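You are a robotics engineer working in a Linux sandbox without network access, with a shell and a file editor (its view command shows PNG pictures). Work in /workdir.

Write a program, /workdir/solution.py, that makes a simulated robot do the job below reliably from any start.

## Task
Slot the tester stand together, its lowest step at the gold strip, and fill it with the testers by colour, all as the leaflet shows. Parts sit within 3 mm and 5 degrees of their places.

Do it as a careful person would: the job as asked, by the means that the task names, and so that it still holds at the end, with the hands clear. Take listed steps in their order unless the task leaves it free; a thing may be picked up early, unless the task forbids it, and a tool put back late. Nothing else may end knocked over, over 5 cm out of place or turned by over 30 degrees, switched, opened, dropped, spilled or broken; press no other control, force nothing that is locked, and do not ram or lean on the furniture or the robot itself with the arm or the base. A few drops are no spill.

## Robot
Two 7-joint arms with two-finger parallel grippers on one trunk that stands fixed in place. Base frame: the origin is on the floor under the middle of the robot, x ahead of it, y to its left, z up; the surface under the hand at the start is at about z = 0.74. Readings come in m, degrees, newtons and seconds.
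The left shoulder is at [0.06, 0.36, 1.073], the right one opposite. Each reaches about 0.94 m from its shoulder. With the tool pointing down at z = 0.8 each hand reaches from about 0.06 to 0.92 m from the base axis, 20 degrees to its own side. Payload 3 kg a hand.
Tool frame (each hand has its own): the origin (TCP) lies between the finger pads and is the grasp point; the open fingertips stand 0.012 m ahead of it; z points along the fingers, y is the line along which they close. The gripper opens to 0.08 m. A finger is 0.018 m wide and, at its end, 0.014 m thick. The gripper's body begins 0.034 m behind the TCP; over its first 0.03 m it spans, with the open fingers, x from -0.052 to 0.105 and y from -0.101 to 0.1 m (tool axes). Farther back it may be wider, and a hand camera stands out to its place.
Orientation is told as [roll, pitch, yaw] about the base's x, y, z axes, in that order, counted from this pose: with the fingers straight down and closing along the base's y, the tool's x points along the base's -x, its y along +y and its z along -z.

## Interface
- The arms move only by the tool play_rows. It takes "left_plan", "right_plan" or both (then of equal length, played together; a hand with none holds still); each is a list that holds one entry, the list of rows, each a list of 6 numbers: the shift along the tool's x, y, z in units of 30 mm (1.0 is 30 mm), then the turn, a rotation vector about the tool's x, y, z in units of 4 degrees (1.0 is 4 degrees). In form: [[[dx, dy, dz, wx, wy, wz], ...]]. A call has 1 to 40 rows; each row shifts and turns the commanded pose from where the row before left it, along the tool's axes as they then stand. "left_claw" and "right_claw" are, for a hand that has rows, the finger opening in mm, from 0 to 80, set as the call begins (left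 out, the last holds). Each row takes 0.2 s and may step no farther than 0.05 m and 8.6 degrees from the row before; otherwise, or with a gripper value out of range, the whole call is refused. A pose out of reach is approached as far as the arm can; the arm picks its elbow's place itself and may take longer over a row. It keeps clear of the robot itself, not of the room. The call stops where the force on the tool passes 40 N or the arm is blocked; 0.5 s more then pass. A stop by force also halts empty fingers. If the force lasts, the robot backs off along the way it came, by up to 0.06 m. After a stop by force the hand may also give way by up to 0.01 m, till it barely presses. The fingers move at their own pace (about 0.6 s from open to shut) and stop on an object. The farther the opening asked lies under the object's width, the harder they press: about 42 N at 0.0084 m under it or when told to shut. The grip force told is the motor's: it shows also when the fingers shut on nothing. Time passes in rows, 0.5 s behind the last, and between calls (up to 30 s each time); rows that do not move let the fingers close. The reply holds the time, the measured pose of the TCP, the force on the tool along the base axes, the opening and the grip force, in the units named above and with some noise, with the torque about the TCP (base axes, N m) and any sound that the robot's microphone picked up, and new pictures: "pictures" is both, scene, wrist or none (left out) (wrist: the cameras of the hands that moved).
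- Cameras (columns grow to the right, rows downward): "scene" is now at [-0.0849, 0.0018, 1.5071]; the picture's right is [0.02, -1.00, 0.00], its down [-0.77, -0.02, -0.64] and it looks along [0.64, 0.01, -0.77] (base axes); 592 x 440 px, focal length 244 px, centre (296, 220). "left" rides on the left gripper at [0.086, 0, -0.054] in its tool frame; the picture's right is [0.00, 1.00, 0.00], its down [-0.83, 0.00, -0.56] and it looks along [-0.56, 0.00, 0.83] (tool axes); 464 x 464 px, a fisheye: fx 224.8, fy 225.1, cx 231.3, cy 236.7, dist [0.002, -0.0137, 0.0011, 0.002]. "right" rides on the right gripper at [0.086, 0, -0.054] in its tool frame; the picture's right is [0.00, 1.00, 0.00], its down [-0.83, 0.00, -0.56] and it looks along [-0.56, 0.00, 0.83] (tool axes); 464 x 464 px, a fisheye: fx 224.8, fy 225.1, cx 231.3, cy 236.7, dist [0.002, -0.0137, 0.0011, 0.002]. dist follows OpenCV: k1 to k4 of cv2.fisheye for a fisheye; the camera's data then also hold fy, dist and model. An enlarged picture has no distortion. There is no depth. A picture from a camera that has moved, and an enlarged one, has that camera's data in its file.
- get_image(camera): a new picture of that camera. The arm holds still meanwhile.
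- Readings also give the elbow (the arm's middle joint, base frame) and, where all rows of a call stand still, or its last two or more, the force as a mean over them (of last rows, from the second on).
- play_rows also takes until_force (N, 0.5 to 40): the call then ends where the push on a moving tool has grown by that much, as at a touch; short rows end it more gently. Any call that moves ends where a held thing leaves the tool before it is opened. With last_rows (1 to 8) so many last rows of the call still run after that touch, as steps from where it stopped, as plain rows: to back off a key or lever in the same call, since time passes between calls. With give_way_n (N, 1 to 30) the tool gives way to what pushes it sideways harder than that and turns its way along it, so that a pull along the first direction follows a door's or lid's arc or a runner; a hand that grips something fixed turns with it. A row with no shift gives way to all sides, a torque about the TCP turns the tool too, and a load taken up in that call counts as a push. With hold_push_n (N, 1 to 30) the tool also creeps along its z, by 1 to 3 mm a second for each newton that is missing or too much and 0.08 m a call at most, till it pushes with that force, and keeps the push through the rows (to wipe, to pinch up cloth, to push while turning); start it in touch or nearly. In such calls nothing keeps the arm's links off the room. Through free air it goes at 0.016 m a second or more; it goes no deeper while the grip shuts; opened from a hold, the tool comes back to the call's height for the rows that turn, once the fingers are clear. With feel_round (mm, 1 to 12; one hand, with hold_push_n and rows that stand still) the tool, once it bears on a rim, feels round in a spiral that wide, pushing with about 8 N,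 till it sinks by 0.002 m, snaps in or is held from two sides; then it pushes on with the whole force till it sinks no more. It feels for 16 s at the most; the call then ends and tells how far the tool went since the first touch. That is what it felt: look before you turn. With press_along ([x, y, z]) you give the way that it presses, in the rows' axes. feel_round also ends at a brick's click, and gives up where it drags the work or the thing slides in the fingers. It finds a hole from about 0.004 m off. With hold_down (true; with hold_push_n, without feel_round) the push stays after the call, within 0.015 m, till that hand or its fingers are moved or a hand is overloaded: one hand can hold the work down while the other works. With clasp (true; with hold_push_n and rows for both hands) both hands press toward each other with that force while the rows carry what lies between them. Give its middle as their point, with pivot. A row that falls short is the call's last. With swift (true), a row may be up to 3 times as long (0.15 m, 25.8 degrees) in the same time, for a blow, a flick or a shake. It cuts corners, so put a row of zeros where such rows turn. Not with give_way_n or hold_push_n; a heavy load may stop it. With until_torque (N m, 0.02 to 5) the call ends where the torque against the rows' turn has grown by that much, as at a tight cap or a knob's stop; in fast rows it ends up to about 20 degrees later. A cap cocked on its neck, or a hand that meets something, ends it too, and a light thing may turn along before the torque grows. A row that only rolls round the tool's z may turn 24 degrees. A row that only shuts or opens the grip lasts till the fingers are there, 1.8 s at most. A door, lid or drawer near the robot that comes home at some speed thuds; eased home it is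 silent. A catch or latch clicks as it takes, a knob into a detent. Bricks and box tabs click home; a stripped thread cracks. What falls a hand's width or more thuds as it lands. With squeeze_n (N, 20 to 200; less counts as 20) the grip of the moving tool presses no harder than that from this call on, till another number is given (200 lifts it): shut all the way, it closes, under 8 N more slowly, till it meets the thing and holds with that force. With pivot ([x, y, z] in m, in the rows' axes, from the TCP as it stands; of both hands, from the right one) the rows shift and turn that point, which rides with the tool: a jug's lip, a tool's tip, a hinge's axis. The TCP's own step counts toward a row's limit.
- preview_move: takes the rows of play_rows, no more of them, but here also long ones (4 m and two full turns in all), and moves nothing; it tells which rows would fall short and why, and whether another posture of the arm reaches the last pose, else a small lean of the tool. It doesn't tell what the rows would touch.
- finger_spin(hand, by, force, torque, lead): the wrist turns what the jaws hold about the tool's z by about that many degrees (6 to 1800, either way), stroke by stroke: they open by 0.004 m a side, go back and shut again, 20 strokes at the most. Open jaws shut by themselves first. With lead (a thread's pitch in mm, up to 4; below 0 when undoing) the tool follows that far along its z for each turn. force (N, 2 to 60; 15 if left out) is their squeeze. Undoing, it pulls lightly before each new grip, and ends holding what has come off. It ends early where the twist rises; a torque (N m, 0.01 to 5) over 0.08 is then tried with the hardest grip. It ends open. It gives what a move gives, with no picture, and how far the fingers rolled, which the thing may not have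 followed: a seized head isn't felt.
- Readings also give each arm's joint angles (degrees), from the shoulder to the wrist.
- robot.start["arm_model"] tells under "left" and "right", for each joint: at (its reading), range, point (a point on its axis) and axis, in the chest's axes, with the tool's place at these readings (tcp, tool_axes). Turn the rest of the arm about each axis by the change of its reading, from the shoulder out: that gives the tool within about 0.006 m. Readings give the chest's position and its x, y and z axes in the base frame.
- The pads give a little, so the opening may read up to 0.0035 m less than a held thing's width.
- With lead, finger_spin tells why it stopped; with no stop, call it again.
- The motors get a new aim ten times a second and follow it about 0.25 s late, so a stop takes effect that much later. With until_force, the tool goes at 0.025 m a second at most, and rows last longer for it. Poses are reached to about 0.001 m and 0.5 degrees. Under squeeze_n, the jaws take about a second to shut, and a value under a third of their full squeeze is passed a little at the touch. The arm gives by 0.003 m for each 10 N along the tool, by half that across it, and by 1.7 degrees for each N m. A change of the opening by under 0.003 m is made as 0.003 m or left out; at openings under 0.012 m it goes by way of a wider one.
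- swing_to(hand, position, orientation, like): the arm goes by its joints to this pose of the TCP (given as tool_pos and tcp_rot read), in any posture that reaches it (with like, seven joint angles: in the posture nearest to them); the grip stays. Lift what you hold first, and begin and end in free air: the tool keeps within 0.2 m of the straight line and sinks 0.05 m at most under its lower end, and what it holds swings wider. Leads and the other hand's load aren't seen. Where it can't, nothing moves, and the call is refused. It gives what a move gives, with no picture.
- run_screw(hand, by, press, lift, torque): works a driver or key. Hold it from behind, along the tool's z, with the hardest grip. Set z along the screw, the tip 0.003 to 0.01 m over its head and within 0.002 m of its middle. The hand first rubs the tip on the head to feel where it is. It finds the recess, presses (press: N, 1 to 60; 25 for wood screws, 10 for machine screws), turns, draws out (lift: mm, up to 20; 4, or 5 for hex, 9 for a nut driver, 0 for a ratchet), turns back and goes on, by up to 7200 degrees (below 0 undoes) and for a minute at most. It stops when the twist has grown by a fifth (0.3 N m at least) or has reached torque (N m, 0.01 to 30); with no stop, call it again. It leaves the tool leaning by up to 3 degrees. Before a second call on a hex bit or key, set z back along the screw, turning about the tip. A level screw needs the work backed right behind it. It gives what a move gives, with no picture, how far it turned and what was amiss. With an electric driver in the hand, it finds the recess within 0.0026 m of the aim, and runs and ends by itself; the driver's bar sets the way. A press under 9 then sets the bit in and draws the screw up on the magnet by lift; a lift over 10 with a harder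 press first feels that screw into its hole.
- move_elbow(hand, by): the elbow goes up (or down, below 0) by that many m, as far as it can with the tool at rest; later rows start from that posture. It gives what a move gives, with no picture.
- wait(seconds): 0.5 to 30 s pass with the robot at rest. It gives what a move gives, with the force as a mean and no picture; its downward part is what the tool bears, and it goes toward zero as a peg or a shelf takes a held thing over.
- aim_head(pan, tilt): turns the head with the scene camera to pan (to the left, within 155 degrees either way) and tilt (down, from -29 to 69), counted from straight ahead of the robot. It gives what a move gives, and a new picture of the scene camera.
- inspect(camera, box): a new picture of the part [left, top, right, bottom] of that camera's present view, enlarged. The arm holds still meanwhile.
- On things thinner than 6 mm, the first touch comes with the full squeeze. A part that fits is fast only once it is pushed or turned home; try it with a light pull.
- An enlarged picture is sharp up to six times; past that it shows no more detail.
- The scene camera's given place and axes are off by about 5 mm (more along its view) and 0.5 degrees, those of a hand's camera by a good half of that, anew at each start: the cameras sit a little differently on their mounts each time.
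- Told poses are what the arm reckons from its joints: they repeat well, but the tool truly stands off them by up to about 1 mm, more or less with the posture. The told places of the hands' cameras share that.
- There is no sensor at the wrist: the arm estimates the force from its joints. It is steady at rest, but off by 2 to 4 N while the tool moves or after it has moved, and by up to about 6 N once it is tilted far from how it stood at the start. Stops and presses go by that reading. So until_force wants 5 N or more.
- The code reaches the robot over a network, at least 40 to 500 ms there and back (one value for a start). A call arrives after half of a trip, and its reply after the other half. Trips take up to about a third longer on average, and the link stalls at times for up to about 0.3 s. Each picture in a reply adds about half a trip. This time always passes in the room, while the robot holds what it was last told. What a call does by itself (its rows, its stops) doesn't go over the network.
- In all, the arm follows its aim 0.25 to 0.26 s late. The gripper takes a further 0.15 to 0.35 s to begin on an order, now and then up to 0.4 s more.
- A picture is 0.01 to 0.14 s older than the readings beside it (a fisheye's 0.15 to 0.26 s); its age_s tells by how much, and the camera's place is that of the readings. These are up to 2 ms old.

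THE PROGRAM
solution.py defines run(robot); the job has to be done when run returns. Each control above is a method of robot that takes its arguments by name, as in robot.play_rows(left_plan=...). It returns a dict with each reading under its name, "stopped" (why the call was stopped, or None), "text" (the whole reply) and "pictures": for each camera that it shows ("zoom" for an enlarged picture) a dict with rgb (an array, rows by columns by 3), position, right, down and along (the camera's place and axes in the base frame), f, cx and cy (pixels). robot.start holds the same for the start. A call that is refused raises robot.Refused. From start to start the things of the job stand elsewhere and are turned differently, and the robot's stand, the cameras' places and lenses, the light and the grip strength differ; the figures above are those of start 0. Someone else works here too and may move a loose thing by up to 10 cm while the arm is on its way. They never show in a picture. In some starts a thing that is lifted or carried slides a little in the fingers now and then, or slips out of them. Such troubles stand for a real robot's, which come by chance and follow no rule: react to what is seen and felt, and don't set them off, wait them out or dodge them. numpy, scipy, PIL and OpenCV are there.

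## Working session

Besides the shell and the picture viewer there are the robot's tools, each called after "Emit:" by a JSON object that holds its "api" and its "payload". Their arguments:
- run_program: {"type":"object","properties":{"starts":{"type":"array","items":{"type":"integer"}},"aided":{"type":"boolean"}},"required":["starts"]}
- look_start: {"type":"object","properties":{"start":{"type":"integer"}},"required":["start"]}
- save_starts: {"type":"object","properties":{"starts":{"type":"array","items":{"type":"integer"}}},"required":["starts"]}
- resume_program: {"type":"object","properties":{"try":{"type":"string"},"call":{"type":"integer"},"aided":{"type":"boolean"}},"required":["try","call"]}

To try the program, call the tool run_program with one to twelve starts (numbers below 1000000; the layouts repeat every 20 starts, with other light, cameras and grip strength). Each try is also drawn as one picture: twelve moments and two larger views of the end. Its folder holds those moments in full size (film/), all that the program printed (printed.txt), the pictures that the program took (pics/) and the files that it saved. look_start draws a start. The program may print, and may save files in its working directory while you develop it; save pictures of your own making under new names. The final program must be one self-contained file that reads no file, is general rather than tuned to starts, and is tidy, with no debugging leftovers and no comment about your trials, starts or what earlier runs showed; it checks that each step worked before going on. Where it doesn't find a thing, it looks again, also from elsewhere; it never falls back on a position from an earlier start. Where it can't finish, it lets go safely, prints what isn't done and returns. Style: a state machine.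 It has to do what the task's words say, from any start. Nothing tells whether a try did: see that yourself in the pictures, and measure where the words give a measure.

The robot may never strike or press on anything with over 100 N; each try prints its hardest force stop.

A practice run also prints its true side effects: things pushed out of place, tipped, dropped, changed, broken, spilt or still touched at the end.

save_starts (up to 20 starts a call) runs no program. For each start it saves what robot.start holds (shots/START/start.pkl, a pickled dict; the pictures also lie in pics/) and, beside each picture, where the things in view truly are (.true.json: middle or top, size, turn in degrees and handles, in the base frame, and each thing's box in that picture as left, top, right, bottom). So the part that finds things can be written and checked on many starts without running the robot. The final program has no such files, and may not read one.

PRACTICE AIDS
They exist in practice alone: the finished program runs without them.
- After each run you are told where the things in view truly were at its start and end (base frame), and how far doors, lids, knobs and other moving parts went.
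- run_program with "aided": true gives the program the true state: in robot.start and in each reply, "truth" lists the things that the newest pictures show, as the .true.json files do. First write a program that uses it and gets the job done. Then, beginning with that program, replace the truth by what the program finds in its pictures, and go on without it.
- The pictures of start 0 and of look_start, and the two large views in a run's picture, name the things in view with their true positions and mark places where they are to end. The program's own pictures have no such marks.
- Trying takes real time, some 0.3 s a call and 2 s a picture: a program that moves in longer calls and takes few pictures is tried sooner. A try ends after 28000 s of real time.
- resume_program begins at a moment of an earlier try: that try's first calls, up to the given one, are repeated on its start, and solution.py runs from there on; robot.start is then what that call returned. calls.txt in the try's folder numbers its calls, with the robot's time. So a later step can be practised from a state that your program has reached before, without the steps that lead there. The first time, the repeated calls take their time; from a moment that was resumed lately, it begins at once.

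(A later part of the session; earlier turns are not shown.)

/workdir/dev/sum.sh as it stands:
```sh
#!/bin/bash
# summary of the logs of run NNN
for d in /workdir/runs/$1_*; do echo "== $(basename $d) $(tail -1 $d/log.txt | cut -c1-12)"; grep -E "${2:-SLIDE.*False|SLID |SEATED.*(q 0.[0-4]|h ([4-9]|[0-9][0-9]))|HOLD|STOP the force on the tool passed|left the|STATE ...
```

Emit:
{"api": "run_program", "payload": {"starts": [112,113,114,115,116,117,118,119,120,121,126,129]}}

```text
start 112: the program ran to its end; ended at 744 s after 425 calls; force stops 0; side effects: none; picture: runs/022_start112/film.png
truly, at the start (base frame, m): stand plinth middle [0.711, -0.055, 0.753], turned -94.0 degrees; stepped cheek middle [0.73, -0.243, 0.82], turned -2.0 degrees; stepped cheek middle [0.728, -0.293, 0.82], turned -2.0 degrees; cross brace middle [0.726, -0.343, 0.766], turned -2.0 degrees; header sign middle [0.724, -0.393, 0.801], turned -2.0 degrees; tester pot middle [0.524, -0.293, 0.76], turned 112.0 degrees; tester pot middle [0.514, 0.035, 0.76], turned 54.0 degrees; tester pot middle [0.684, -0.507, 0.76], turned -111.0 degrees; pot shelf middle [0.685, 0.255, 0.746], turned 0.0 degrees; tester dropper middle [0.5, 0.396, 0.784], turned -51.0 degrees; tester dropper middle [0.437, -0.289, 0.784], turned 110.0 degrees; tester dropper middle [0.463, 0.254, 0.784], turned -34.0 degrees; tester dropper middle [0.514, -0.08, 0.784], turned 135.0 degrees; bottle shelf middle [0.642, 0.162, 0.746], turned -10.0 degrees; tester spray middle [0.47, 0.142, 0.784], turned 156.0 degrees; tester spray middle [0.433, -0.36, 0.784], turned 166.0 degrees
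truly, at the end (base frame, m): stand plinth middle [0.711, -0.055, 0.753], turned -93.0 degrees; stepped cheek middle [0.723, 0.053, 0.826], turned -3.0 degrees; stepped cheek middle [0.709, -0.163, 0.826], turned -3.0 degrees; header sign middle [0.803, -0.06, 0.92], turned 87.0 degrees; tester pot middle [0.646, 0.013, 0.81], turned 20.0 degrees; tester pot middle [0.643, -0.052, 0.81], turned 63.0 degrees; tester pot middle [0.639, -0.115, 0.81], turned -176.0 degrees; pot shelf middle [0.643, -0.051, 0.792], turned 87.0 degrees; tester dropper middle [0.704, 0.021, 0.866], turned 51.0 degrees; tester dropper middle [0.702, -0.028, 0.866], turned -52.0 degrees; tester dropper middle [0.699, -0.079, 0.866], turned 109.0 degrees; tester dropper middle [0.696, -0.129, 0.866], turned 69.0 degrees; bottle shelf middle [0.759, -0.057, 0.856], turned 86.0 degrees; tester spray middle [0.764, 0.018, 0.898], turned -87.0 degrees; tester spray middle [0.76, -0.032, 0.898], turned 24.0 degrees; tester spray middle [0.758, -0.082, 0.898], turned 145.0 degrees
The stand is built and filled.

start 113: the program ran to its end; ended at 802 s after 432 calls; force stops 0; side effects: none; picture: runs/022_start113/film.png
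truly, at the start (base frame, m): stand plinth middle [0.71, -0.075, 0.753], turned -81.0 degrees; stepped cheek middle [0.722, -0.32, 0.82], turned -6.0 degrees; stepped cheek middle [0.717, -0.369, 0.82], turned -6.0 degrees; cross brace middle [0.712, -0.419, 0.766], turned -6.0 degrees; header sign middle [0.706, -0.469, 0.801], turned -6.0 degrees; tester pot middle [0.512, -0.014, 0.76], turned 21.0 degrees; tester pot middle [0.497, 0.091, 0.76], turned 13.0 degrees; tester pot middle [0.5, -0.361, 0.76], turned 24.0 degrees; pot shelf middle [0.663, 0.244, 0.746], turned 15.0 degrees; tester dropper middle [0.505, 0.246, 0.784], turned -178.0 degrees; tester dropper middle [0.5, -0.433, 0.784], turned -113.0 degrees; tester dropper middle [0.493, 0.176, 0.784], turned 131.0 degrees; tester dropper middle [0.441, 0.119, 0.784], turned -85.0 degrees; bottle shelf middle [0.691, 0.127, 0.746], turned -3.0 degrees; tester spray middle [0.463, -0.263, 0.784], turned 93.0 degrees; tester spray middle [0.478, -0.142, 0.784], turned 78.0 degrees
truly, at the end (base frame, m): stand plinth middle [0.691, -0.072, 0.753], turned -81.0 degrees; stepped cheek middle [0.679, 0.035, 0.826], turned 9.0 degrees; stepped cheek middle [0.713, -0.178, 0.826], turned 9.0 degrees; cross brace middle [0.701, -0.071, 0.797], turned 99.0 degrees; header sign middle [0.782, -0.058, 0.92], turned 99.0 degrees; tester pot middle [0.615, -0.021, 0.81], turned 15.0 degrees; tester pot middle [0.625, -0.084, 0.81], turned 19.0 degrees; tester pot middle [0.635, -0.147, 0.81], turned -60.0 degrees; pot shelf middle [0.625, -0.084, 0.792], turned 99.0 degrees; tester dropper middle [0.669, 0.0, 0.866], turned -68.0 degrees; tester dropper middle [0.677, -0.05, 0.866], turned 177.0 degrees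; tester dropper middle [0.685, -0.1, 0.866], turned -104.0 degrees; tester dropper middle [0.693, -0.149, 0.866], turned -139.0 degrees; bottle shelf middle [0.681, -0.075, 0.824], turned 99.0 degrees; tester spray middle [0.727, 0.008, 0.898], turned -18.0 degrees; tester spray middle [0.735, -0.041, 0.898], turned -6.0 degrees
The stand is built and filled.

start 114: the program ran to its end; ended at 752 s after 436 calls; force stops 0; side effects: none; picture: runs/022_start114/film.png
truly, at the start (base frame, m): stand plinth middle [0.649, -0.038, 0.753], turned -92.0 degrees; stepped cheek middle [0.65, -0.238, 0.82], turned 6.0 degrees; stepped cheek middle [0.655, -0.288, 0.82], turned 6.0 degrees; cross brace middle [0.66, -0.338, 0.766], turned 6.0 degrees; header sign middle [0.665, -0.388, 0.801], turned 6.0 degrees; tester pot middle [0.461, -0.042, 0.76], turned -29.0 degrees; tester pot middle [0.484, 0.047, 0.76], turned -168.0 degrees; tester pot middle [0.411, -0.292, 0.76], turned -173.0 degrees; pot shelf middle [0.611, 0.235, 0.746], turned 10.0 degrees; tester dropper middle [0.433, 0.419, 0.784], turned -33.0 degrees; tester dropper middle [0.44, -0.413, 0.784], turned 98.0 degrees; tester dropper middle [0.447, 0.126, 0.784], turned -22.0 degrees; tester dropper middle [0.398, -0.003, 0.784], turned -102.0 degrees; bottle shelf middle [0.652, 0.144, 0.746], turned 0.0 degrees; tester spray middle [0.632, 0.437, 0.784], turned 58.0 degrees; tester spray middle [0.437, -0.208, 0.784], turned -48.0 degrees
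truly, at the end (base frame, m): stand plinth middle [0.649, -0.038, 0.753], turned -92.0 degrees; stepped cheek middle [0.658, 0.07, 0.826], turned -2.0 degrees; stepped cheek middle [0.651, -0.146, 0.826], turned -2.0 degrees; cross brace middle [0.659, -0.039, 0.797], turned 88.0 degrees; header sign middle [0.741, -0.041, 0.92], turned 88.0 degrees; tester pot middle [0.585, 0.029, 0.81], turned 34.0 degrees; tester pot middle [0.582, -0.035, 0.81], turned -159.0 degrees; tester pot middle [0.58, -0.1, 0.81], turned 18.0 degrees; pot shelf middle [0.582, -0.035, 0.792], turned -92.0 degrees; tester dropper middle [0.641, 0.037, 0.866], turned 115.0 degrees; tester dropper middle [0.639, -0.012, 0.866], turned -42.0 degrees; tester dropper middle [0.638, -0.063, 0.866], turned -30.0 degrees; tester dropper middle [0.636, -0.113, 0.866], turned 164.0 degrees; bottle shelf middle [0.639, -0.038, 0.824], turned 88.0 degrees; tester spray middle [0.7, 0.035, 0.898], turned 131.0 degrees; tester spray middle [0.698, -0.015, 0.898], turned 171.0 degrees
The stand is built and filled.

start 115: the program ran to its end; ended at 883 s after 496 calls; force stops 0; side effects: none; picture: runs/022_start115/film.png
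truly, at the start (base frame, m): stand plinth middle [0.504, -0.08, 0.753], turned 2.0 degrees; stepped cheek middle [0.505, -0.282, 0.82], turned -17.0 degrees; stepped cheek middle [0.49, -0.329, 0.82], turned -17.0 degrees; cross brace middle [0.476, -0.377, 0.766], turned -17.0 degrees; header sign middle [0.461, -0.425, 0.801], turned -17.0 degrees; tester pot middle [0.253, -0.436, 0.76], turned -91.0 degrees; tester pot middle [0.346, 0.42, 0.76], turned -59.0 degrees; tester pot middle [0.309, -0.031, 0.76], turned -87.0 degrees; pot shelf middle [0.468, 0.262, 0.746], turned 0.0 degrees; tester dropper middle [0.242, 0.158, 0.784], turned -177.0 degrees; tester dropper middle [0.234, -0.135, 0.784], turned 7.0 degrees; tester dropper middle [0.315, 0.054, 0.784], turned 140.0 degrees; tester dropper middle [0.481, 0.084, 0.784], turned -7.0 degrees; bottle shelf middle [0.485, 0.17, 0.746], turned 0.0 degrees; tester spray middle [0.311, -0.147, 0.784], turned 138.0 degrees; tester spray middle [0.242, -0.274, 0.784], turned -106.0 degrees
truly, at the end (base frame, m): stand plinth middle [0.504, -0.08, 0.753], turned 2.0 degrees; stepped cheek middle [0.397, -0.079, 0.826], turned 92.0 degrees; stepped cheek middle [0.612, -0.071, 0.826], turned 92.0 degrees; cross brace middle [0.504, -0.07, 0.797], turned -178.0 degrees; header sign middle [0.502, 0.012, 0.92], turned -178.0 degrees; tester pot middle [0.443, -0.149, 0.81], turned 132.0 degrees; tester pot middle [0.507, -0.147, 0.81], turned -30.0 degrees; tester pot middle [0.571, -0.145, 0.81], turned -13.0 degrees; pot shelf middle [0.507, -0.147, 0.792], turned 2.0 degrees; tester dropper middle [0.431, -0.094, 0.866], turned 170.0 degrees; tester dropper middle [0.481, -0.092, 0.866], turned -97.0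 degrees; tester dropper middle [0.53, -0.09, 0.866], turned -131.0 degrees; tester dropper middle [0.58, -0.088, 0.866], turned -144.0 degrees; bottle shelf middle [0.503, -0.032, 0.856], turned 2.0 degrees; tester spray middle [0.428, -0.034, 0.898], turned 49.0 degrees; tester spray middle [0.478, -0.033, 0.898], turned 148.0 degrees
The stand is built and filled.

start 116: the program ran to its end; ended at 833 s after 467 calls; force stops 0; side effects: none; picture: runs/022_start116/film.png
truly, at the start (base frame, m): stand plinth middle [0.768, 0.037, 0.753], turned -180.0 degrees; stepped cheek middle [0.704, -0.121, 0.82], turned -2.0 degrees; stepped cheek middle [0.702, -0.171, 0.82], turned -2.0 degrees; cross brace middle [0.701, -0.22, 0.766], turned -2.0 degrees; header sign middle [0.699, -0.27, 0.801], turned -2.0 degrees; tester pot middle [0.556, -0.395, 0.76], turned 82.0 degrees; tester pot middle [0.468, 0.466, 0.76], turned 118.0 degrees; tester pot middle [0.484, -0.215, 0.76], turned -113.0 degrees; pot shelf middle [0.619, 0.316, 0.746], turned 4.0 degrees; tester dropper middle [0.459, 0.318, 0.784], turned 90.0 degrees; tester dropper middle [0.754, -0.406, 0.784], turned 74.0 degrees; tester dropper middle [0.524, -0.011, 0.784], turned -178.0 degrees; tester dropper middle [0.464, -0.329, 0.784], turned -68.0 degrees; bottle shelf middle [0.658, 0.207, 0.746], turned 6.0 degrees; tester spray middle [0.578, 0.064, 0.784], turned -34.0 degrees; tester spray middle [0.579, -0.045, 0.784], turned 157.0 degrees
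truly, at the end (base frame, m): stand plinth middle [0.692, 0.036, 0.753], turned -179.0 degrees; stepped cheek middle [0.8, 0.032, 0.826], turned -89.0 degrees; stepped cheek middle [0.584, 0.029, 0.826], turned -89.0 degrees; cross brace middle [0.692, 0.026, 0.797], turned -179.0 degrees; header sign middle [0.693, -0.056, 0.92], turned 1.0 degrees; tester pot middle [0.756, 0.103, 0.81], turned 84.0 degrees; tester pot middle [0.692, 0.103, 0.81], turned 146.0 degrees; tester pot middle [0.628, 0.102, 0.81], turned -119.0 degrees; pot shelf middle [0.691, 0.103, 0.792], turned 1.0 degrees; tester dropper middle [0.767, 0.047, 0.866], turned 151.0 degrees; tester dropper middle [0.717, 0.047, 0.866], turned -68.0 degrees; tester dropper middle [0.667, 0.046, 0.866], turned 120.0 degrees; tester dropper middle [0.617, 0.046, 0.866], turned -71.0 degrees; bottle shelf middle [0.692, 0.046, 0.824], turned 1.0 degrees; tester spray middle [0.768, -0.012, 0.898], turned -109.0 degrees; tester spray middle [0.718, -0.012, 0.898], turned 5.0 degrees
The stand is built and filled.

start 117: the program ran to its end; ended at 888 s after 412 calls; force stops 0; side effects: none; picture: runs/022_start117/film.png
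truly, at the start (base frame, m): stand plinth middle [0.503, -0.039, 0.753], turned -94.0 degrees; stepped cheek middle [0.602, -0.226, 0.82], turned -1.0 degrees; stepped cheek middle [0.601, -0.276, 0.82], turned -1.0 degrees; cross brace middle [0.6, -0.326, 0.766], turned -1.0 degrees; header sign middle [0.6, -0.376, 0.801], turned -1.0 degrees; tester pot middle [0.328, -0.224, 0.76], turned 41.0 degrees; tester pot middle [0.268, 0.221, 0.76], turned 18.0 degrees; tester pot middle [0.354, -0.375, 0.76], turned -47.0 degrees; pot shelf middle [0.471, 0.265, 0.746], turned 3.0 degrees; tester dropper middle [0.29, 0.123, 0.784], turned 20.0 degrees; tester dropper middle [0.387, -0.3, 0.784], turned 150.0 degrees; tester dropper middle [0.295, 0.35, 0.784], turned -6.0 degrees; tester dropper middle [0.258, -0.144, 0.784], turned 39.0 degrees; bottle shelf middle [0.471, 0.184, 0.746], turned 0.0 degrees; tester spray middle [0.291, -0.043, 0.784], turned -90.0 degrees; tester spray middle [0.341, -0.445, 0.784], turned -4.0 degrees
truly, at the end (base frame, m): stand plinth middle [0.503, -0.039, 0.753], turned -94.0 degrees; stepped cheek middle [0.516, 0.069, 0.826], turned -4.0 degrees; stepped cheek middle [0.5, -0.147, 0.826], turned -4.0 degrees; cross brace middle [0.513, -0.04, 0.797], turned 86.0 degrees; header sign middle [0.595, -0.046, 0.92], turned 86.0 degrees; tester pot middle [0.441, 0.031, 0.81], turned 51.0 degrees; tester pot middle [0.435, -0.034, 0.81], turned -49.0 degrees; tester pot middle [0.431, -0.097, 0.81], turned 170.0 degrees; pot shelf middle [0.435, -0.033, 0.792], turned -94.0 degrees; tester dropper middle [0.498, 0.038, 0.866], turned -14.0 degrees; tester dropper middle [0.494, -0.012, 0.866], turned -37.0 degrees; tester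 dropper middle [0.49, -0.063, 0.866], turned 154.0 degrees; tester dropper middle [0.487, -0.113, 0.866], turned 76.0 degrees; bottle shelf middle [0.551, -0.043, 0.856], turned 86.0 degrees; tester spray middle [0.557, 0.032, 0.898], turned 85.0 degrees; tester spray middle [0.553, -0.017, 0.898], turned -147.0 degrees
The stand is built and filled.

start 118: the program ran to its end; ended at 715 s after 399 calls; force stops 0; side effects: none; picture: runs/022_start118/film.png
truly, at the start (base frame, m): stand plinth middle [0.611, 0.053, 0.753], turned -91.0 degrees; stepped cheek middle [0.599, -0.161, 0.82], turned 5.0 degrees; stepped cheek middle [0.603, -0.211, 0.82], turned 5.0 degrees; cross brace middle [0.607, -0.261, 0.766], turned 5.0 degrees; header sign middle [0.612, -0.31, 0.801], turned 5.0 degrees; tester pot middle [0.379, -0.019, 0.76], turned -38.0 degrees; tester pot middle [0.425, 0.202, 0.76], turned -33.0 degrees; tester pot middle [0.393, -0.205, 0.76], turned -125.0 degrees; pot shelf middle [0.603, 0.349, 0.746], turned 2.0 degrees; tester dropper middle [0.358, 0.268, 0.784], turned 36.0 degrees; tester dropper middle [0.458, -0.38, 0.784], turned 132.0 degrees; tester dropper middle [0.425, 0.341, 0.784], turned 88.0 degrees; tester dropper middle [0.374, -0.113, 0.784], turned 41.0 degrees; bottle shelf middle [0.613, 0.259, 0.746], turned 0.0 degrees; tester spray middle [0.441, 0.28, 0.784], turned 103.0 degrees; tester spray middle [0.37, 0.127, 0.784], turned 140.0 degrees
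truly, at the end (base frame, m): stand plinth middle [0.611, 0.053, 0.753], turned -91.0 degrees; stepped cheek middle [0.618, 0.161, 0.826], turned -1.0 degrees; stepped cheek middle [0.615, -0.055, 0.826], turned -1.0 degrees; header sign middle [0.704, 0.052, 0.92], turned 89.0 degrees; tester pot middle [0.545, 0.117, 0.81], turned -23.0 degrees; tester pot middle [0.544, 0.053, 0.81], turned -44.0 degrees; tester pot middle [0.544, -0.011, 0.81], turned 37.0 degrees; pot shelf middle [0.544, 0.053, 0.792], turned 89.0 degrees; tester dropper middle [0.601, 0.128, 0.866], turned -99.0 degrees; tester dropper middle [0.602, 0.078, 0.866], turned 6.0 degrees; tester dropper middle [0.601, 0.027, 0.866], turned -95.0 degrees; tester dropper middle [0.6, -0.023, 0.866], turned 72.0 degrees; bottle shelf middle [0.66, 0.052, 0.856], turned 89.0 degrees; tester spray middle [0.66, 0.126, 0.898], turned -78.0 degrees; tester spray middle [0.661, 0.076, 0.898], turned 3.0 degrees; tester spray middle [0.659, 0.026, 0.898], turned -145.0 degrees
The stand is built and filled.

start 119: the program ran to its end; ended at 852 s after 485 calls; force stops 0; side effects: none; picture: runs/022_start119/film.png
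truly, at the start (base frame, m): stand plinth middle [0.615, -0.019, 0.753], turned -174.0 degrees; stepped cheek middle [0.666, -0.229, 0.82], turned -14.0 degrees; stepped cheek middle [0.654, -0.277, 0.82], turned -14.0 degrees; cross brace middle [0.641, -0.326, 0.766], turned -14.0 degrees; header sign middle [0.629, -0.374, 0.801], turned -14.0 degrees; tester pot middle [0.398, -0.136, 0.76], turned 6.0 degrees; tester pot middle [0.416, 0.016, 0.76], turned -90.0 degrees; tester pot middle [0.342, -0.062, 0.76], turned -79.0 degrees; pot shelf middle [0.559, 0.32, 0.746], turned -2.0 degrees; tester dropper middle [0.401, 0.388, 0.784], turned 81.0 degrees; tester dropper middle [0.352, -0.405, 0.784], turned -149.0 degrees; tester dropper middle [0.402, 0.45, 0.784], turned -168.0 degrees; tester dropper middle [0.423, -0.278, 0.784], turned -61.0 degrees; bottle shelf middle [0.556, 0.221, 0.746], turned 3.0 degrees; tester spray middle [0.399, 0.125, 0.784], turned -10.0 degrees; tester spray middle [0.349, 0.201, 0.784], turned 22.0 degrees
truly, at the end (base frame, m): stand plinth middle [0.615, -0.019, 0.753], turned -174.0 degrees; stepped cheek middle [0.723, -0.012, 0.826], turned -84.0 degrees; stepped cheek middle [0.508, -0.036, 0.826], turned -84.0 degrees; cross brace middle [0.616, -0.029, 0.797], turned -174.0 degrees; header sign middle [0.625, -0.11, 0.92], turned 6.0 degrees; tester pot middle [0.672, 0.055, 0.81], turned -62.0 degrees; tester pot middle [0.608, 0.048, 0.81], turned -161.0 degrees; tester pot middle [0.544, 0.041, 0.81], turned -45.0 degrees; pot shelf middle [0.608, 0.048, 0.792], turned 6.0 degrees; tester dropper middle [0.688, 0.001, 0.866], turned 118.0 degrees; tester dropper middle [0.639, -0.005, 0.866], turned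 -131.0 degrees; tester dropper middle [0.589, -0.01, 0.866], turned -90.0 degrees; tester dropper middle [0.539, -0.016, 0.866], turned -61.0 degrees; bottle shelf middle [0.621, -0.067, 0.856], turned 6.0 degrees; tester spray middle [0.696, -0.058, 0.898], turned 56.0 degrees; tester spray middle [0.646, -0.064, 0.898], turned 101.0 degrees
The stand is built and filled.

start 120: the program ran to its end; ended at 304 s after 201 calls; force stops 0; side effects: stand brace is still touched; stand sign is still touched; picture: runs/022_start120/film.png
truly, at the start (base frame, m): stand plinth middle [0.588, -0.025, 0.753], turned -7.0 degrees; stepped cheek middle [0.635, -0.192, 0.82], turned 0.0 degrees; stepped cheek middle [0.635, -0.242, 0.82], turned 0.0 degrees; cross brace middle [0.634, -0.292, 0.766], turned 0.0 degrees; header sign middle [0.634, -0.342, 0.801], turned 0.0 degrees; tester pot middle [0.379, -0.222, 0.76], turned 20.0 degrees; tester pot middle [0.343, 0.102, 0.76], turned 78.0 degrees; tester pot middle [0.343, -0.374, 0.76], turned -153.0 degrees; pot shelf middle [0.561, 0.3, 0.746], turned 3.0 degrees; tester dropper middle [0.481, 0.5, 0.784], turned 134.0 degrees; tester dropper middle [0.405, -0.32, 0.784], turned -160.0 degrees; tester dropper middle [0.408, 0.093, 0.784], turned 99.0 degrees; tester dropper middle [0.409, -0.04, 0.784], turned -175.0 degrees; bottle shelf middle [0.566, 0.216, 0.746], turned 0.0 degrees; tester spray middle [0.394, 0.018, 0.784], turned -60.0 degrees; tester spray middle [0.588, -0.447, 0.784], turned 37.0 degrees
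truly, at the end (base frame, m): stand plinth middle [0.588, -0.025, 0.753], turned -7.0 degrees; stepped cheek middle [0.347, -0.655, 1.107], turned 169.0 degrees; stepped cheek middle [0.769, -0.045, 0.76], turned 82.0 degrees; cross brace middle [0.377, -0.551, 1.133], turned 71.0 degrees; header sign middle [0.378, 0.546, 1.103], turned -72.0 degrees; tester pot middle [0.379, -0.222, 0.76], turned 20.0 degrees; tester pot middle [0.343, 0.102, 0.76], turned 78.0 degrees; tester pot middle [0.343, -0.374, 0.76], turned -153.0 degrees; pot shelf middle [0.561, 0.3, 0.746], turned 3.0 degrees; tester dropper middle [0.481, 0.5, 0.784], turned 134.0 degrees; tester dropper middle [0.405, -0.32, 0.784], turned -160.0 degrees; tester dropper middle [0.408, 0.093, 0.784], turned 99.0 degrees; tester dropper middle [0.409, -0.04, 0.784], turned -175.0 degrees; bottle shelf middle [0.566, 0.216, 0.746], turned 0.0 degrees; tester spray middle [0.394, 0.018, 0.784], turned -60.0 degrees; tester spray middle [0.588, -0.447, 0.784], turned 37.0 degrees
Not done: cross brace, pot shelf, middle shelf, top shelf, header sign, pink spray, purple spray, teal spray, black spray, brown dropper, red dropper, orange dropper, blue dropper, white pot, yellow pot, green pot

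start 121: the program ran to its end; ended at 790 s after 444 calls; force stops 0; side effects: none; picture: runs/022_start121/film.png
truly, at the start (base frame, m): stand plinth middle [0.722, 0.112, 0.753], turned -92.0 degrees; stepped cheek middle [0.706, -0.13, 0.82], turned 16.0 degrees; stepped cheek middle [0.719, -0.178, 0.82], turned 16.0 degrees; cross brace middle [0.733, -0.226, 0.766], turned 16.0 degrees; header sign middle [0.747, -0.274, 0.801], turned 16.0 degrees; tester pot middle [0.528, 0.037, 0.76], turned -57.0 degrees; tester pot middle [0.433, 0.261, 0.76], turned 125.0 degrees; tester pot middle [0.461, -0.334, 0.76], turned -69.0 degrees; pot shelf middle [0.695, 0.416, 0.746], turned 1.0 degrees; tester dropper middle [0.779, 0.581, 0.784], turned -26.0 degrees; tester dropper middle [0.5, -0.138, 0.784], turned -74.0 degrees; tester dropper middle [0.473, -0.027, 0.784], turned -34.0 degrees; tester dropper middle [0.423, 0.359, 0.784], turned 79.0 degrees; bottle shelf middle [0.691, 0.311, 0.746], turned 2.0 degrees; tester spray middle [0.615, 0.581, 0.784], turned 174.0 degrees; tester spray middle [0.441, -0.208, 0.784], turned -9.0 degrees
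truly, at the end (base frame, m): stand plinth middle [0.664, 0.094, 0.753], turned -91.0 degrees; stepped cheek middle [0.672, 0.202, 0.826], turned -1.0 degrees; stepped cheek middle [0.667, -0.014, 0.826], turned -1.0 degrees; cross brace middle [0.674, 0.093, 0.797], turned 89.0 degrees; header sign middle [0.756, 0.092, 0.92], turned 89.0 degrees; tester pot middle [0.599, 0.159, 0.81], turned -133.0 degrees; tester pot middle [0.597, 0.095, 0.81], turned -45.0 degrees; tester pot middle [0.596, 0.031, 0.81], turned 152.0 degrees; pot shelf middle [0.597, 0.095, 0.792], turned 89.0 degrees; tester dropper middle [0.655, 0.169, 0.866], turned -42.0 degrees; tester dropper middle [0.654, 0.119, 0.866], turned -48.0 degrees; tester dropper middle [0.654, 0.069, 0.866], turned -23.0 degrees; tester dropper middle [0.652, 0.018, 0.866], turned -90.0 degrees; bottle shelf middle [0.712, 0.093, 0.856], turned 89.0 degrees; tester spray middle [0.714, 0.167, 0.898], turned -112.0 degrees; tester spray middle [0.713, 0.117, 0.898], turned -133.0 degrees
The stand is built and filled.

start 126: the program ran to its end; ended at 735 s after 416 calls; force stops 0; side effects: none; picture: runs/022_start126/film.png
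truly, at the start (base frame, m): stand plinth middle [0.676, -0.07, 0.753], turned -176.0 degrees; stepped cheek middle [0.596, -0.249, 0.82], turned 5.0 degrees; stepped cheek middle [0.601, -0.299, 0.82], turned 5.0 degrees; cross brace middle [0.605, -0.349, 0.766], turned 5.0 degrees; header sign middle [0.609, -0.399, 0.801], turned 5.0 degrees; tester pot middle [0.314, -0.109, 0.76], turned -36.0 degrees; tester pot middle [0.423, 0.025, 0.76], turned -53.0 degrees; tester pot middle [0.343, -0.305, 0.76], turned 130.0 degrees; pot shelf middle [0.504, 0.468, 0.746], turned 178.0 degrees; tester dropper middle [0.353, 0.165, 0.784], turned 56.0 degrees; tester dropper middle [0.549, -0.478, 0.784], turned -56.0 degrees; tester dropper middle [0.367, 0.335, 0.784], turned 57.0 degrees; tester dropper middle [0.385, -0.162, 0.784], turned 161.0 degrees; bottle shelf middle [0.532, 0.187, 0.746], turned 13.0 degrees; tester spray middle [0.566, 0.097, 0.784], turned 72.0 degrees; tester spray middle [0.391, -0.048, 0.784], turned -102.0 degrees
truly, at the end (base frame, m): stand plinth middle [0.658, -0.057, 0.753], turned -176.0 degrees; stepped cheek middle [0.766, -0.054, 0.826], turned -86.0 degrees; stepped cheek middle [0.551, -0.07, 0.826], turned -86.0 degrees; cross brace middle [0.659, -0.067, 0.797], turned -176.0 degrees; header sign middle [0.665, -0.148, 0.92], turned 4.0 degrees; tester pot middle [0.716, 0.015, 0.81], turned -17.0 degrees; tester pot middle [0.653, 0.01, 0.81], turned -52.0 degrees; tester pot middle [0.589, 0.005, 0.81], turned -123.0 degrees; pot shelf middle [0.653, 0.01, 0.792], turned -176.0 degrees; tester dropper middle [0.732, -0.041, 0.866], turned 166.0 degrees; tester dropper middle [0.683, -0.045, 0.866], turned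 156.0 degrees; tester dropper middle [0.633, -0.049, 0.866], turned 149.0 degrees; tester dropper middle [0.584, -0.053, 0.866], turned 163.0 degrees; bottle shelf middle [0.658, -0.047, 0.824], turned 4.0 degrees; tester spray middle [0.736, -0.099, 0.898], turned 62.0 degrees; tester spray middle [0.687, -0.103, 0.898], turned -85.0 degrees
The stand is built and filled.

start 129: the program ran to its end; ended at 769 s after 458 calls; force stops 1, the hardest at 40 N; side effects: none; picture: runs/022_start129/film.png
truly, at the start (base frame, m): stand plinth middle [0.808, 0.091, 0.753], turned -180.0 degrees; stepped cheek middle [0.716, -0.075, 0.82], turned 4.0 degrees; stepped cheek middle [0.72, -0.125, 0.82], turned 4.0 degrees; cross brace middle [0.724, -0.175, 0.766], turned 4.0 degrees; header sign middle [0.727, -0.225, 0.801], turned 4.0 degrees; tester pot middle [0.516, 0.09, 0.76], turned -132.0 degrees; tester pot middle [0.487, 0.006, 0.76], turned 178.0 degrees; tester pot middle [0.443, -0.285, 0.76], turned -24.0 degrees; pot shelf middle [0.695, 0.413, 0.746], turned -179.0 degrees; tester dropper middle [0.483, 0.214, 0.784], turned -97.0 degrees; tester dropper middle [0.499, -0.166, 0.784], turned -85.0 degrees; tester dropper middle [0.603, 0.026, 0.784], turned 42.0 degrees; tester dropper middle [0.429, -0.185, 0.784], turned -3.0 degrees; bottle shelf middle [0.697, 0.323, 0.746], turned 2.0 degrees; tester spray middle [0.425, 0.384, 0.784], turned -59.0 degrees; tester spray middle [0.438, -0.101, 0.784], turned 62.0 degrees
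truly, at the end (base frame, m): stand plinth middle [0.727, 0.127, 0.753], turned 179.0 degrees; stepped cheek middle [0.836, 0.12, 0.826], turned -91.0 degrees; stepped cheek middle [0.62, 0.125, 0.826], turned -91.0 degrees; cross brace middle [0.727, 0.118, 0.797], turned -2.0 degrees; header sign middle [0.725, 0.036, 0.92], turned -1.0 degrees; tester pot middle [0.793, 0.193, 0.81], turned 136.0 degrees; tester pot middle [0.729, 0.196, 0.81], turned 173.0 degrees; tester pot middle [0.665, 0.198, 0.81], turned -32.0 degrees; pot shelf middle [0.729, 0.196, 0.792], turned 178.0 degrees; tester dropper middle [0.804, 0.135, 0.866], turned -68.0 degrees; tester dropper middle [0.753, 0.137, 0.866], turned -68.0 degrees; tester dropper middle [0.704, 0.138, 0.866], turned -38.0 degrees; tester dropper middle [0.654, 0.141, 0.866], turned -8.0 degrees; bottle shelf middle [0.727, 0.08, 0.856], turned -2.0 degrees; tester spray middle [0.802, 0.078, 0.898], turned 14.0 degrees; tester spray middle [0.751, 0.08, 0.898], turned 72.0 degrees
The stand is built and filled.
```

```bash
cd /workdir; dev/sum.sh 022 "" 150 14 | grep -v "^$" | head -150
```

```text
== 022_start112 743.5 #425 S
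 46.9 #21    find black spray False   
127.8 #74 STATE take header sign right turn 0 grip [0] seating False
188.4 #111    SLID cross brace [-0.8 -0.1  0.9  1.6  0.1  0. ]
240.4 #142     play_ l 3  [716.  254.7 783.8] [ -0.2   0.  -90. ] F [0.7 0.3 0. ] gap 0.0 STOP the held thing left the tool 
240.4 #142 STATE recover
240.4 #142 STATE failed pot shelf
240.4 #142 STATE search
249.6 #148    find middle shelf False   near
279.5 #166 STATE failed middle shelf
392.4 #231    SLID pink spray [ 2.5  0.6 -1.6  0.1  0.1 -0.1]
704.9 #404     play_ r 4  [ 683.8 -506.4  808.3] [ -0.1 -20.1  15.1] F [ 0.3  1.6 -1.2] gap 0.0 STOP the held thing left the tool 
704.9 #404 STATE recover
704.9 #404 STATE failed green pot
704.9 #404 STATE search
== 022_start113 801.8 #432 S
 47.1 #21 STATE draw_plinth
164.7 #87 STATE take header sign right turn 0 grip [0] seating False
239.3 #129    SLID cross brace [-0.3  0.5  0.4  1.2 -1.9  0.1]
239.3 #129    SLIDE cross brace r False end-home [ 0.3 -0.7 10.1] miss 19.4 fails 0
242.2 #130 STATE failed cross brace
517.8 #282    SLID teal spray [ 7.5  1.7 19.6 -0.7  0.4  0.2]
586.6 #317    SLID brown dropper [ 2.1  0.  23.4  1.2  2.3 -0.5]
== 022_start114 751.8 #436 S
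118.4 #71 STATE take header sign right turn 0 grip [0] seating False
214.1 #133    SLID pot shelf [-0.3 -0.7 -1.  -1.6  1.5 -0.1]
214.1 #133    SLIDE pot shelf r False end-home [0.3 0.1 7.9] miss 10.7 fails 0
215.7 #134 STATE failed pot shelf
443.5 #266    SLID teal spray [ 1.4  1.1 -1.9 -0.2 -2.   0.1]
623.2 #364     play_ r 3  [462.3 -41.8 805. ] [  0.1 -20.1  -0.1] F [ 0.1  1.6 -0.1] gap 0.0 STOP the held thing left the tool 
623.2 #364 STATE recover
623.2 #364 STATE failed white pot
623.2 #364 STATE search
647.2 #376     play_ l 3  [456.8 -40.5 796.2] [  0.2 -20.1 -14.9] F [ 1.5  1.  -0.4] gap 0.0 STOP the held thing left the tool 
647.2 #376 STATE recover
647.2 #376 STATE failed white pot
647.2 #376 STATE search
== 022_start115 882.4 #496 S
 47.3 #20    find white pot False   
138.9 #73 STATE take header sign right turn 180 grip [0] seating False
365.8 #202    SLID header sign [-0.1 -1.9 -1.2  0.2 -2.   1.3]
365.8 #202    SLIDE header sign r False end-home [-0.7  0.2 14.1] miss 22.1 fails 0
368.8 #203 STATE failed header sign
387.3 #218    SLID header sign [-0.1  0.2  0.3 -0.  -2.3  0.2]
387.3 #218    SLIDE header sign r False end-home [-0.6  0.1 13.9] miss 21.9 fails 1
390.3 #219 STATE failed header sign
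408.1 #234    SLID header sign [-0.  -0.6  0.2  0.1 -1.8  0.2]
408.1 #234    SLIDE header sign r False end-home [ 0.7  0.1 14.9] miss 20.7 fails 2
411.1 #235 STATE failed header sign
415.7 #240    SLID header sign [-1.2  1.6 -1.4 -0.1 -0.4 -1.1]
429.3 #250    SLIDE header sign r False end-home [-1.  -0.8 14.8] miss 14.6 fails 3
432.4 #251 STATE failed header sign
== 022_start116 832.7 #467 S
 46.5 #21 STATE set_aside purple spray
 46.5 #21 STATE take purple spray right turn 165 grip [0] seating False
 83.6 #34 STATE set_aside pink spray
 83.6 #34 STATE take pink spray left turn 300 grip [0] seating False
116.6 #49 STATE draw_plinth
230.1 #125 STATE take header sign right turn 0 grip [0] seating False
300.7 #167    SLID cross brace [ 7.   0.3  0.4 -1.2  0.4 -0. ]
306.0 #171    SEATED cross brace q 0.40 h -0.2
490.9 #280    find orange dropper False   near
707.7 #400 STATE set_aside white pot
707.7 #400 STATE take white pot right turn 75 grip [0] seating False
730.1 #410    SLID white pot [ 1.   0.5  3.8  0.2 -0.1 -0.1]
== 022_start117 887.9 #412 S
148.2 #71 STATE take header sign right turn 0 grip [0] seating False
270.1 #133    SLIDE pot shelf r False end-home [0.2 0.5 8.1] miss 9.4 fails 0
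272.1 #134 STATE failed pot shelf
677.6 #320    REFUSED swing_to it found no way there; nothing moved
683.8 #321 STATE recover
683.8 #321 STATE failed orange dropper
705.0 #331    REFUSED swing_to it found no way there; nothing moved
713.0 #333    SLID orange dropper [ 2.   1.4 -1.6 -0.   0.2  0. ]
== 022_start118 714.5 #399 S
119.4 #70 STATE take header sign right turn 0 grip [0] seating False
171.0 #101    SLIDE cross brace l False end-home [ 0.3  0.2 18.4] miss 18.3 fails 0
173.5 #102 STATE failed cross brace
414.8 #241    SLID teal spray [ 2.7  0.1 -1.9  0.1 -2.2 -0. ]
576.0 #326    SLID blue dropper [-0.1 -0.4  3.3  0.  -0.3 -0. ]
625.7 #354     play_ l 3  [424.5 200.5 904.1] [   0.   -20.1 -164.9] F [ 1.8 -0.7  0. ] gap 12.7 STOP the held thing left the tool 
625.7 #354 STATE recover
625.7 #354 STATE failed yellow pot
633.9 #357    HOLD False yellow pot
633.9 #357 STATE failed yellow pot
633.9 #357 STATE search
== 022_start119 852.0 #485 S
137.5 #71 STATE take header sign right turn 180 grip [0] seating False
351.1 #189    SLID header sign [-0.   1.3 -2.1 -0.6  0.2 -0.6]
364.9 #199    SLID header sign [ 2.6  0.9 -0.8  0.  -3.2 -0.1]
364.9 #199    SLIDE header sign r False end-home [ 0.6 -0.2 12.4] miss 22.5 fails 0
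368.1 #200 STATE failed header sign
386.8 #215    SLID header sign [ 0.1  0.1  0.3 -0.1 -2.4 -0.2]
386.8 #215    SLIDE header sign r False end-home [ 0.8  0.2 12.2] miss 22.0 fails 1
390.0 #216 STATE failed header sign
409.1 #231    SLID header sign [-0.8 -1.1 -0.8  0.2 -1.7  0. ]
409.1 #231    SLIDE header sign r False end-home [-0.6 -0.5 13.1] miss 22.0 fails 2
412.2 #232 STATE failed header sign
431.1 #247    SLIDE header sign r False end-home [ 1.6  0.2 11. ] miss 22.0 fails 3
434.2 #248 STATE failed header sign
439.0 #253    SLID header sign [-2.2  0.9  0.2 -0.3 -1.7 -0.3]
== 022_start120 303.7 #201 S
122.8 #71 STATE take header sign right turn 180 grip [0] seating False
192.1 #113    SLIDE cross brace r False end-home [-0.3  0.3 10. ] miss 10.5 fails 0
194.7 #114 STATE failed cross brace
211.2 #129    SLIDE cross brace r False end-home [ 0.3  0.  28.2] miss 31.2 fails 1
214.0 #130 STATE failed cross brace
224.7 #140 STATE failed cross brace
230.2 #145 STATE failed cross brace
241.1 #154 STATE failed cross brace
246.7 #159 STATE failed cross brace
251.2 #163    SLID cross brace [-0.3  0.1  0.8  0.3  1.6  0. ]
263.4 #173    SLIDE cross brace r False end-home [ 1.8  0.1 25.4] miss 24.8 fails 6
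266.0 #174 STATE failed cross brace
270.3 #179    SLID cross brace [-0.6  0.1 -3.8  0.7  5.8  0. ]
282.7 #189    SLIDE cross brace r False end-home [-1.3  0.2 27.6] miss 29.2 fails 7
== 022_start121 790.0 #444 S
 43.4 #19    find pot shelf False   
 54.4 #21    find pot shelf False   
 63.4 #24    find pot shelf False   
 72.4 #27    find pot shelf False   
 81.3 #30 STATE set_aside white pot
 81.3 #30 STATE take white pot left turn 15 grip [0] seating False
113.3 #43 STATE draw_plinth
214.9 #114 STATE take header sign right turn 0 grip [0] seating False
544.7 #307    find yellow pot False   near
== 022_start126 735.4 #416 S
 44.9 #20 STATE draw_plinth
165.6 #88 STATE take header sign right turn 0 grip [0] seating False
694.8 #396    REFUSED swing_to it found no way there; nothing moved
701.7 #398 STATE failed green pot
== 022_start129 769.3 #458 S
 43.8 #20 STATE set_aside orange dropper
 43.8 #20 STATE take orange dropper left turn 285 grip [0] seating False
 83.0 #35 STATE set_aside teal spray
 83.0 #35 STATE take teal spray left turn 210 grip [0] seating False
106.7 #49 STATE draw_plinth
125.5 #60     play_ r 3  [690.1 113.2 777.8] [  -0.1   35.8 -179.9] F [1.6 0.5 0.7] gap 80.0 STOP the force on the tool passed its limit at 40 N (the 
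125.5 #60 STATE recover
125.5 #60 STATE failed teal spray
125.5 #60 STATE draw_plinth
231.4 #134 STATE take header sign right turn 0 grip [0] seating False
611.6 #365    SLID red dropper [ 8.  -1.  24.   1.2 -0.3 -0.4]
616.3 #368    SLID red dropper [ 2.6  0.8 -4.4  2.1  0.5 -0.8]
```

View /workdir/runs/022_start120/film.png

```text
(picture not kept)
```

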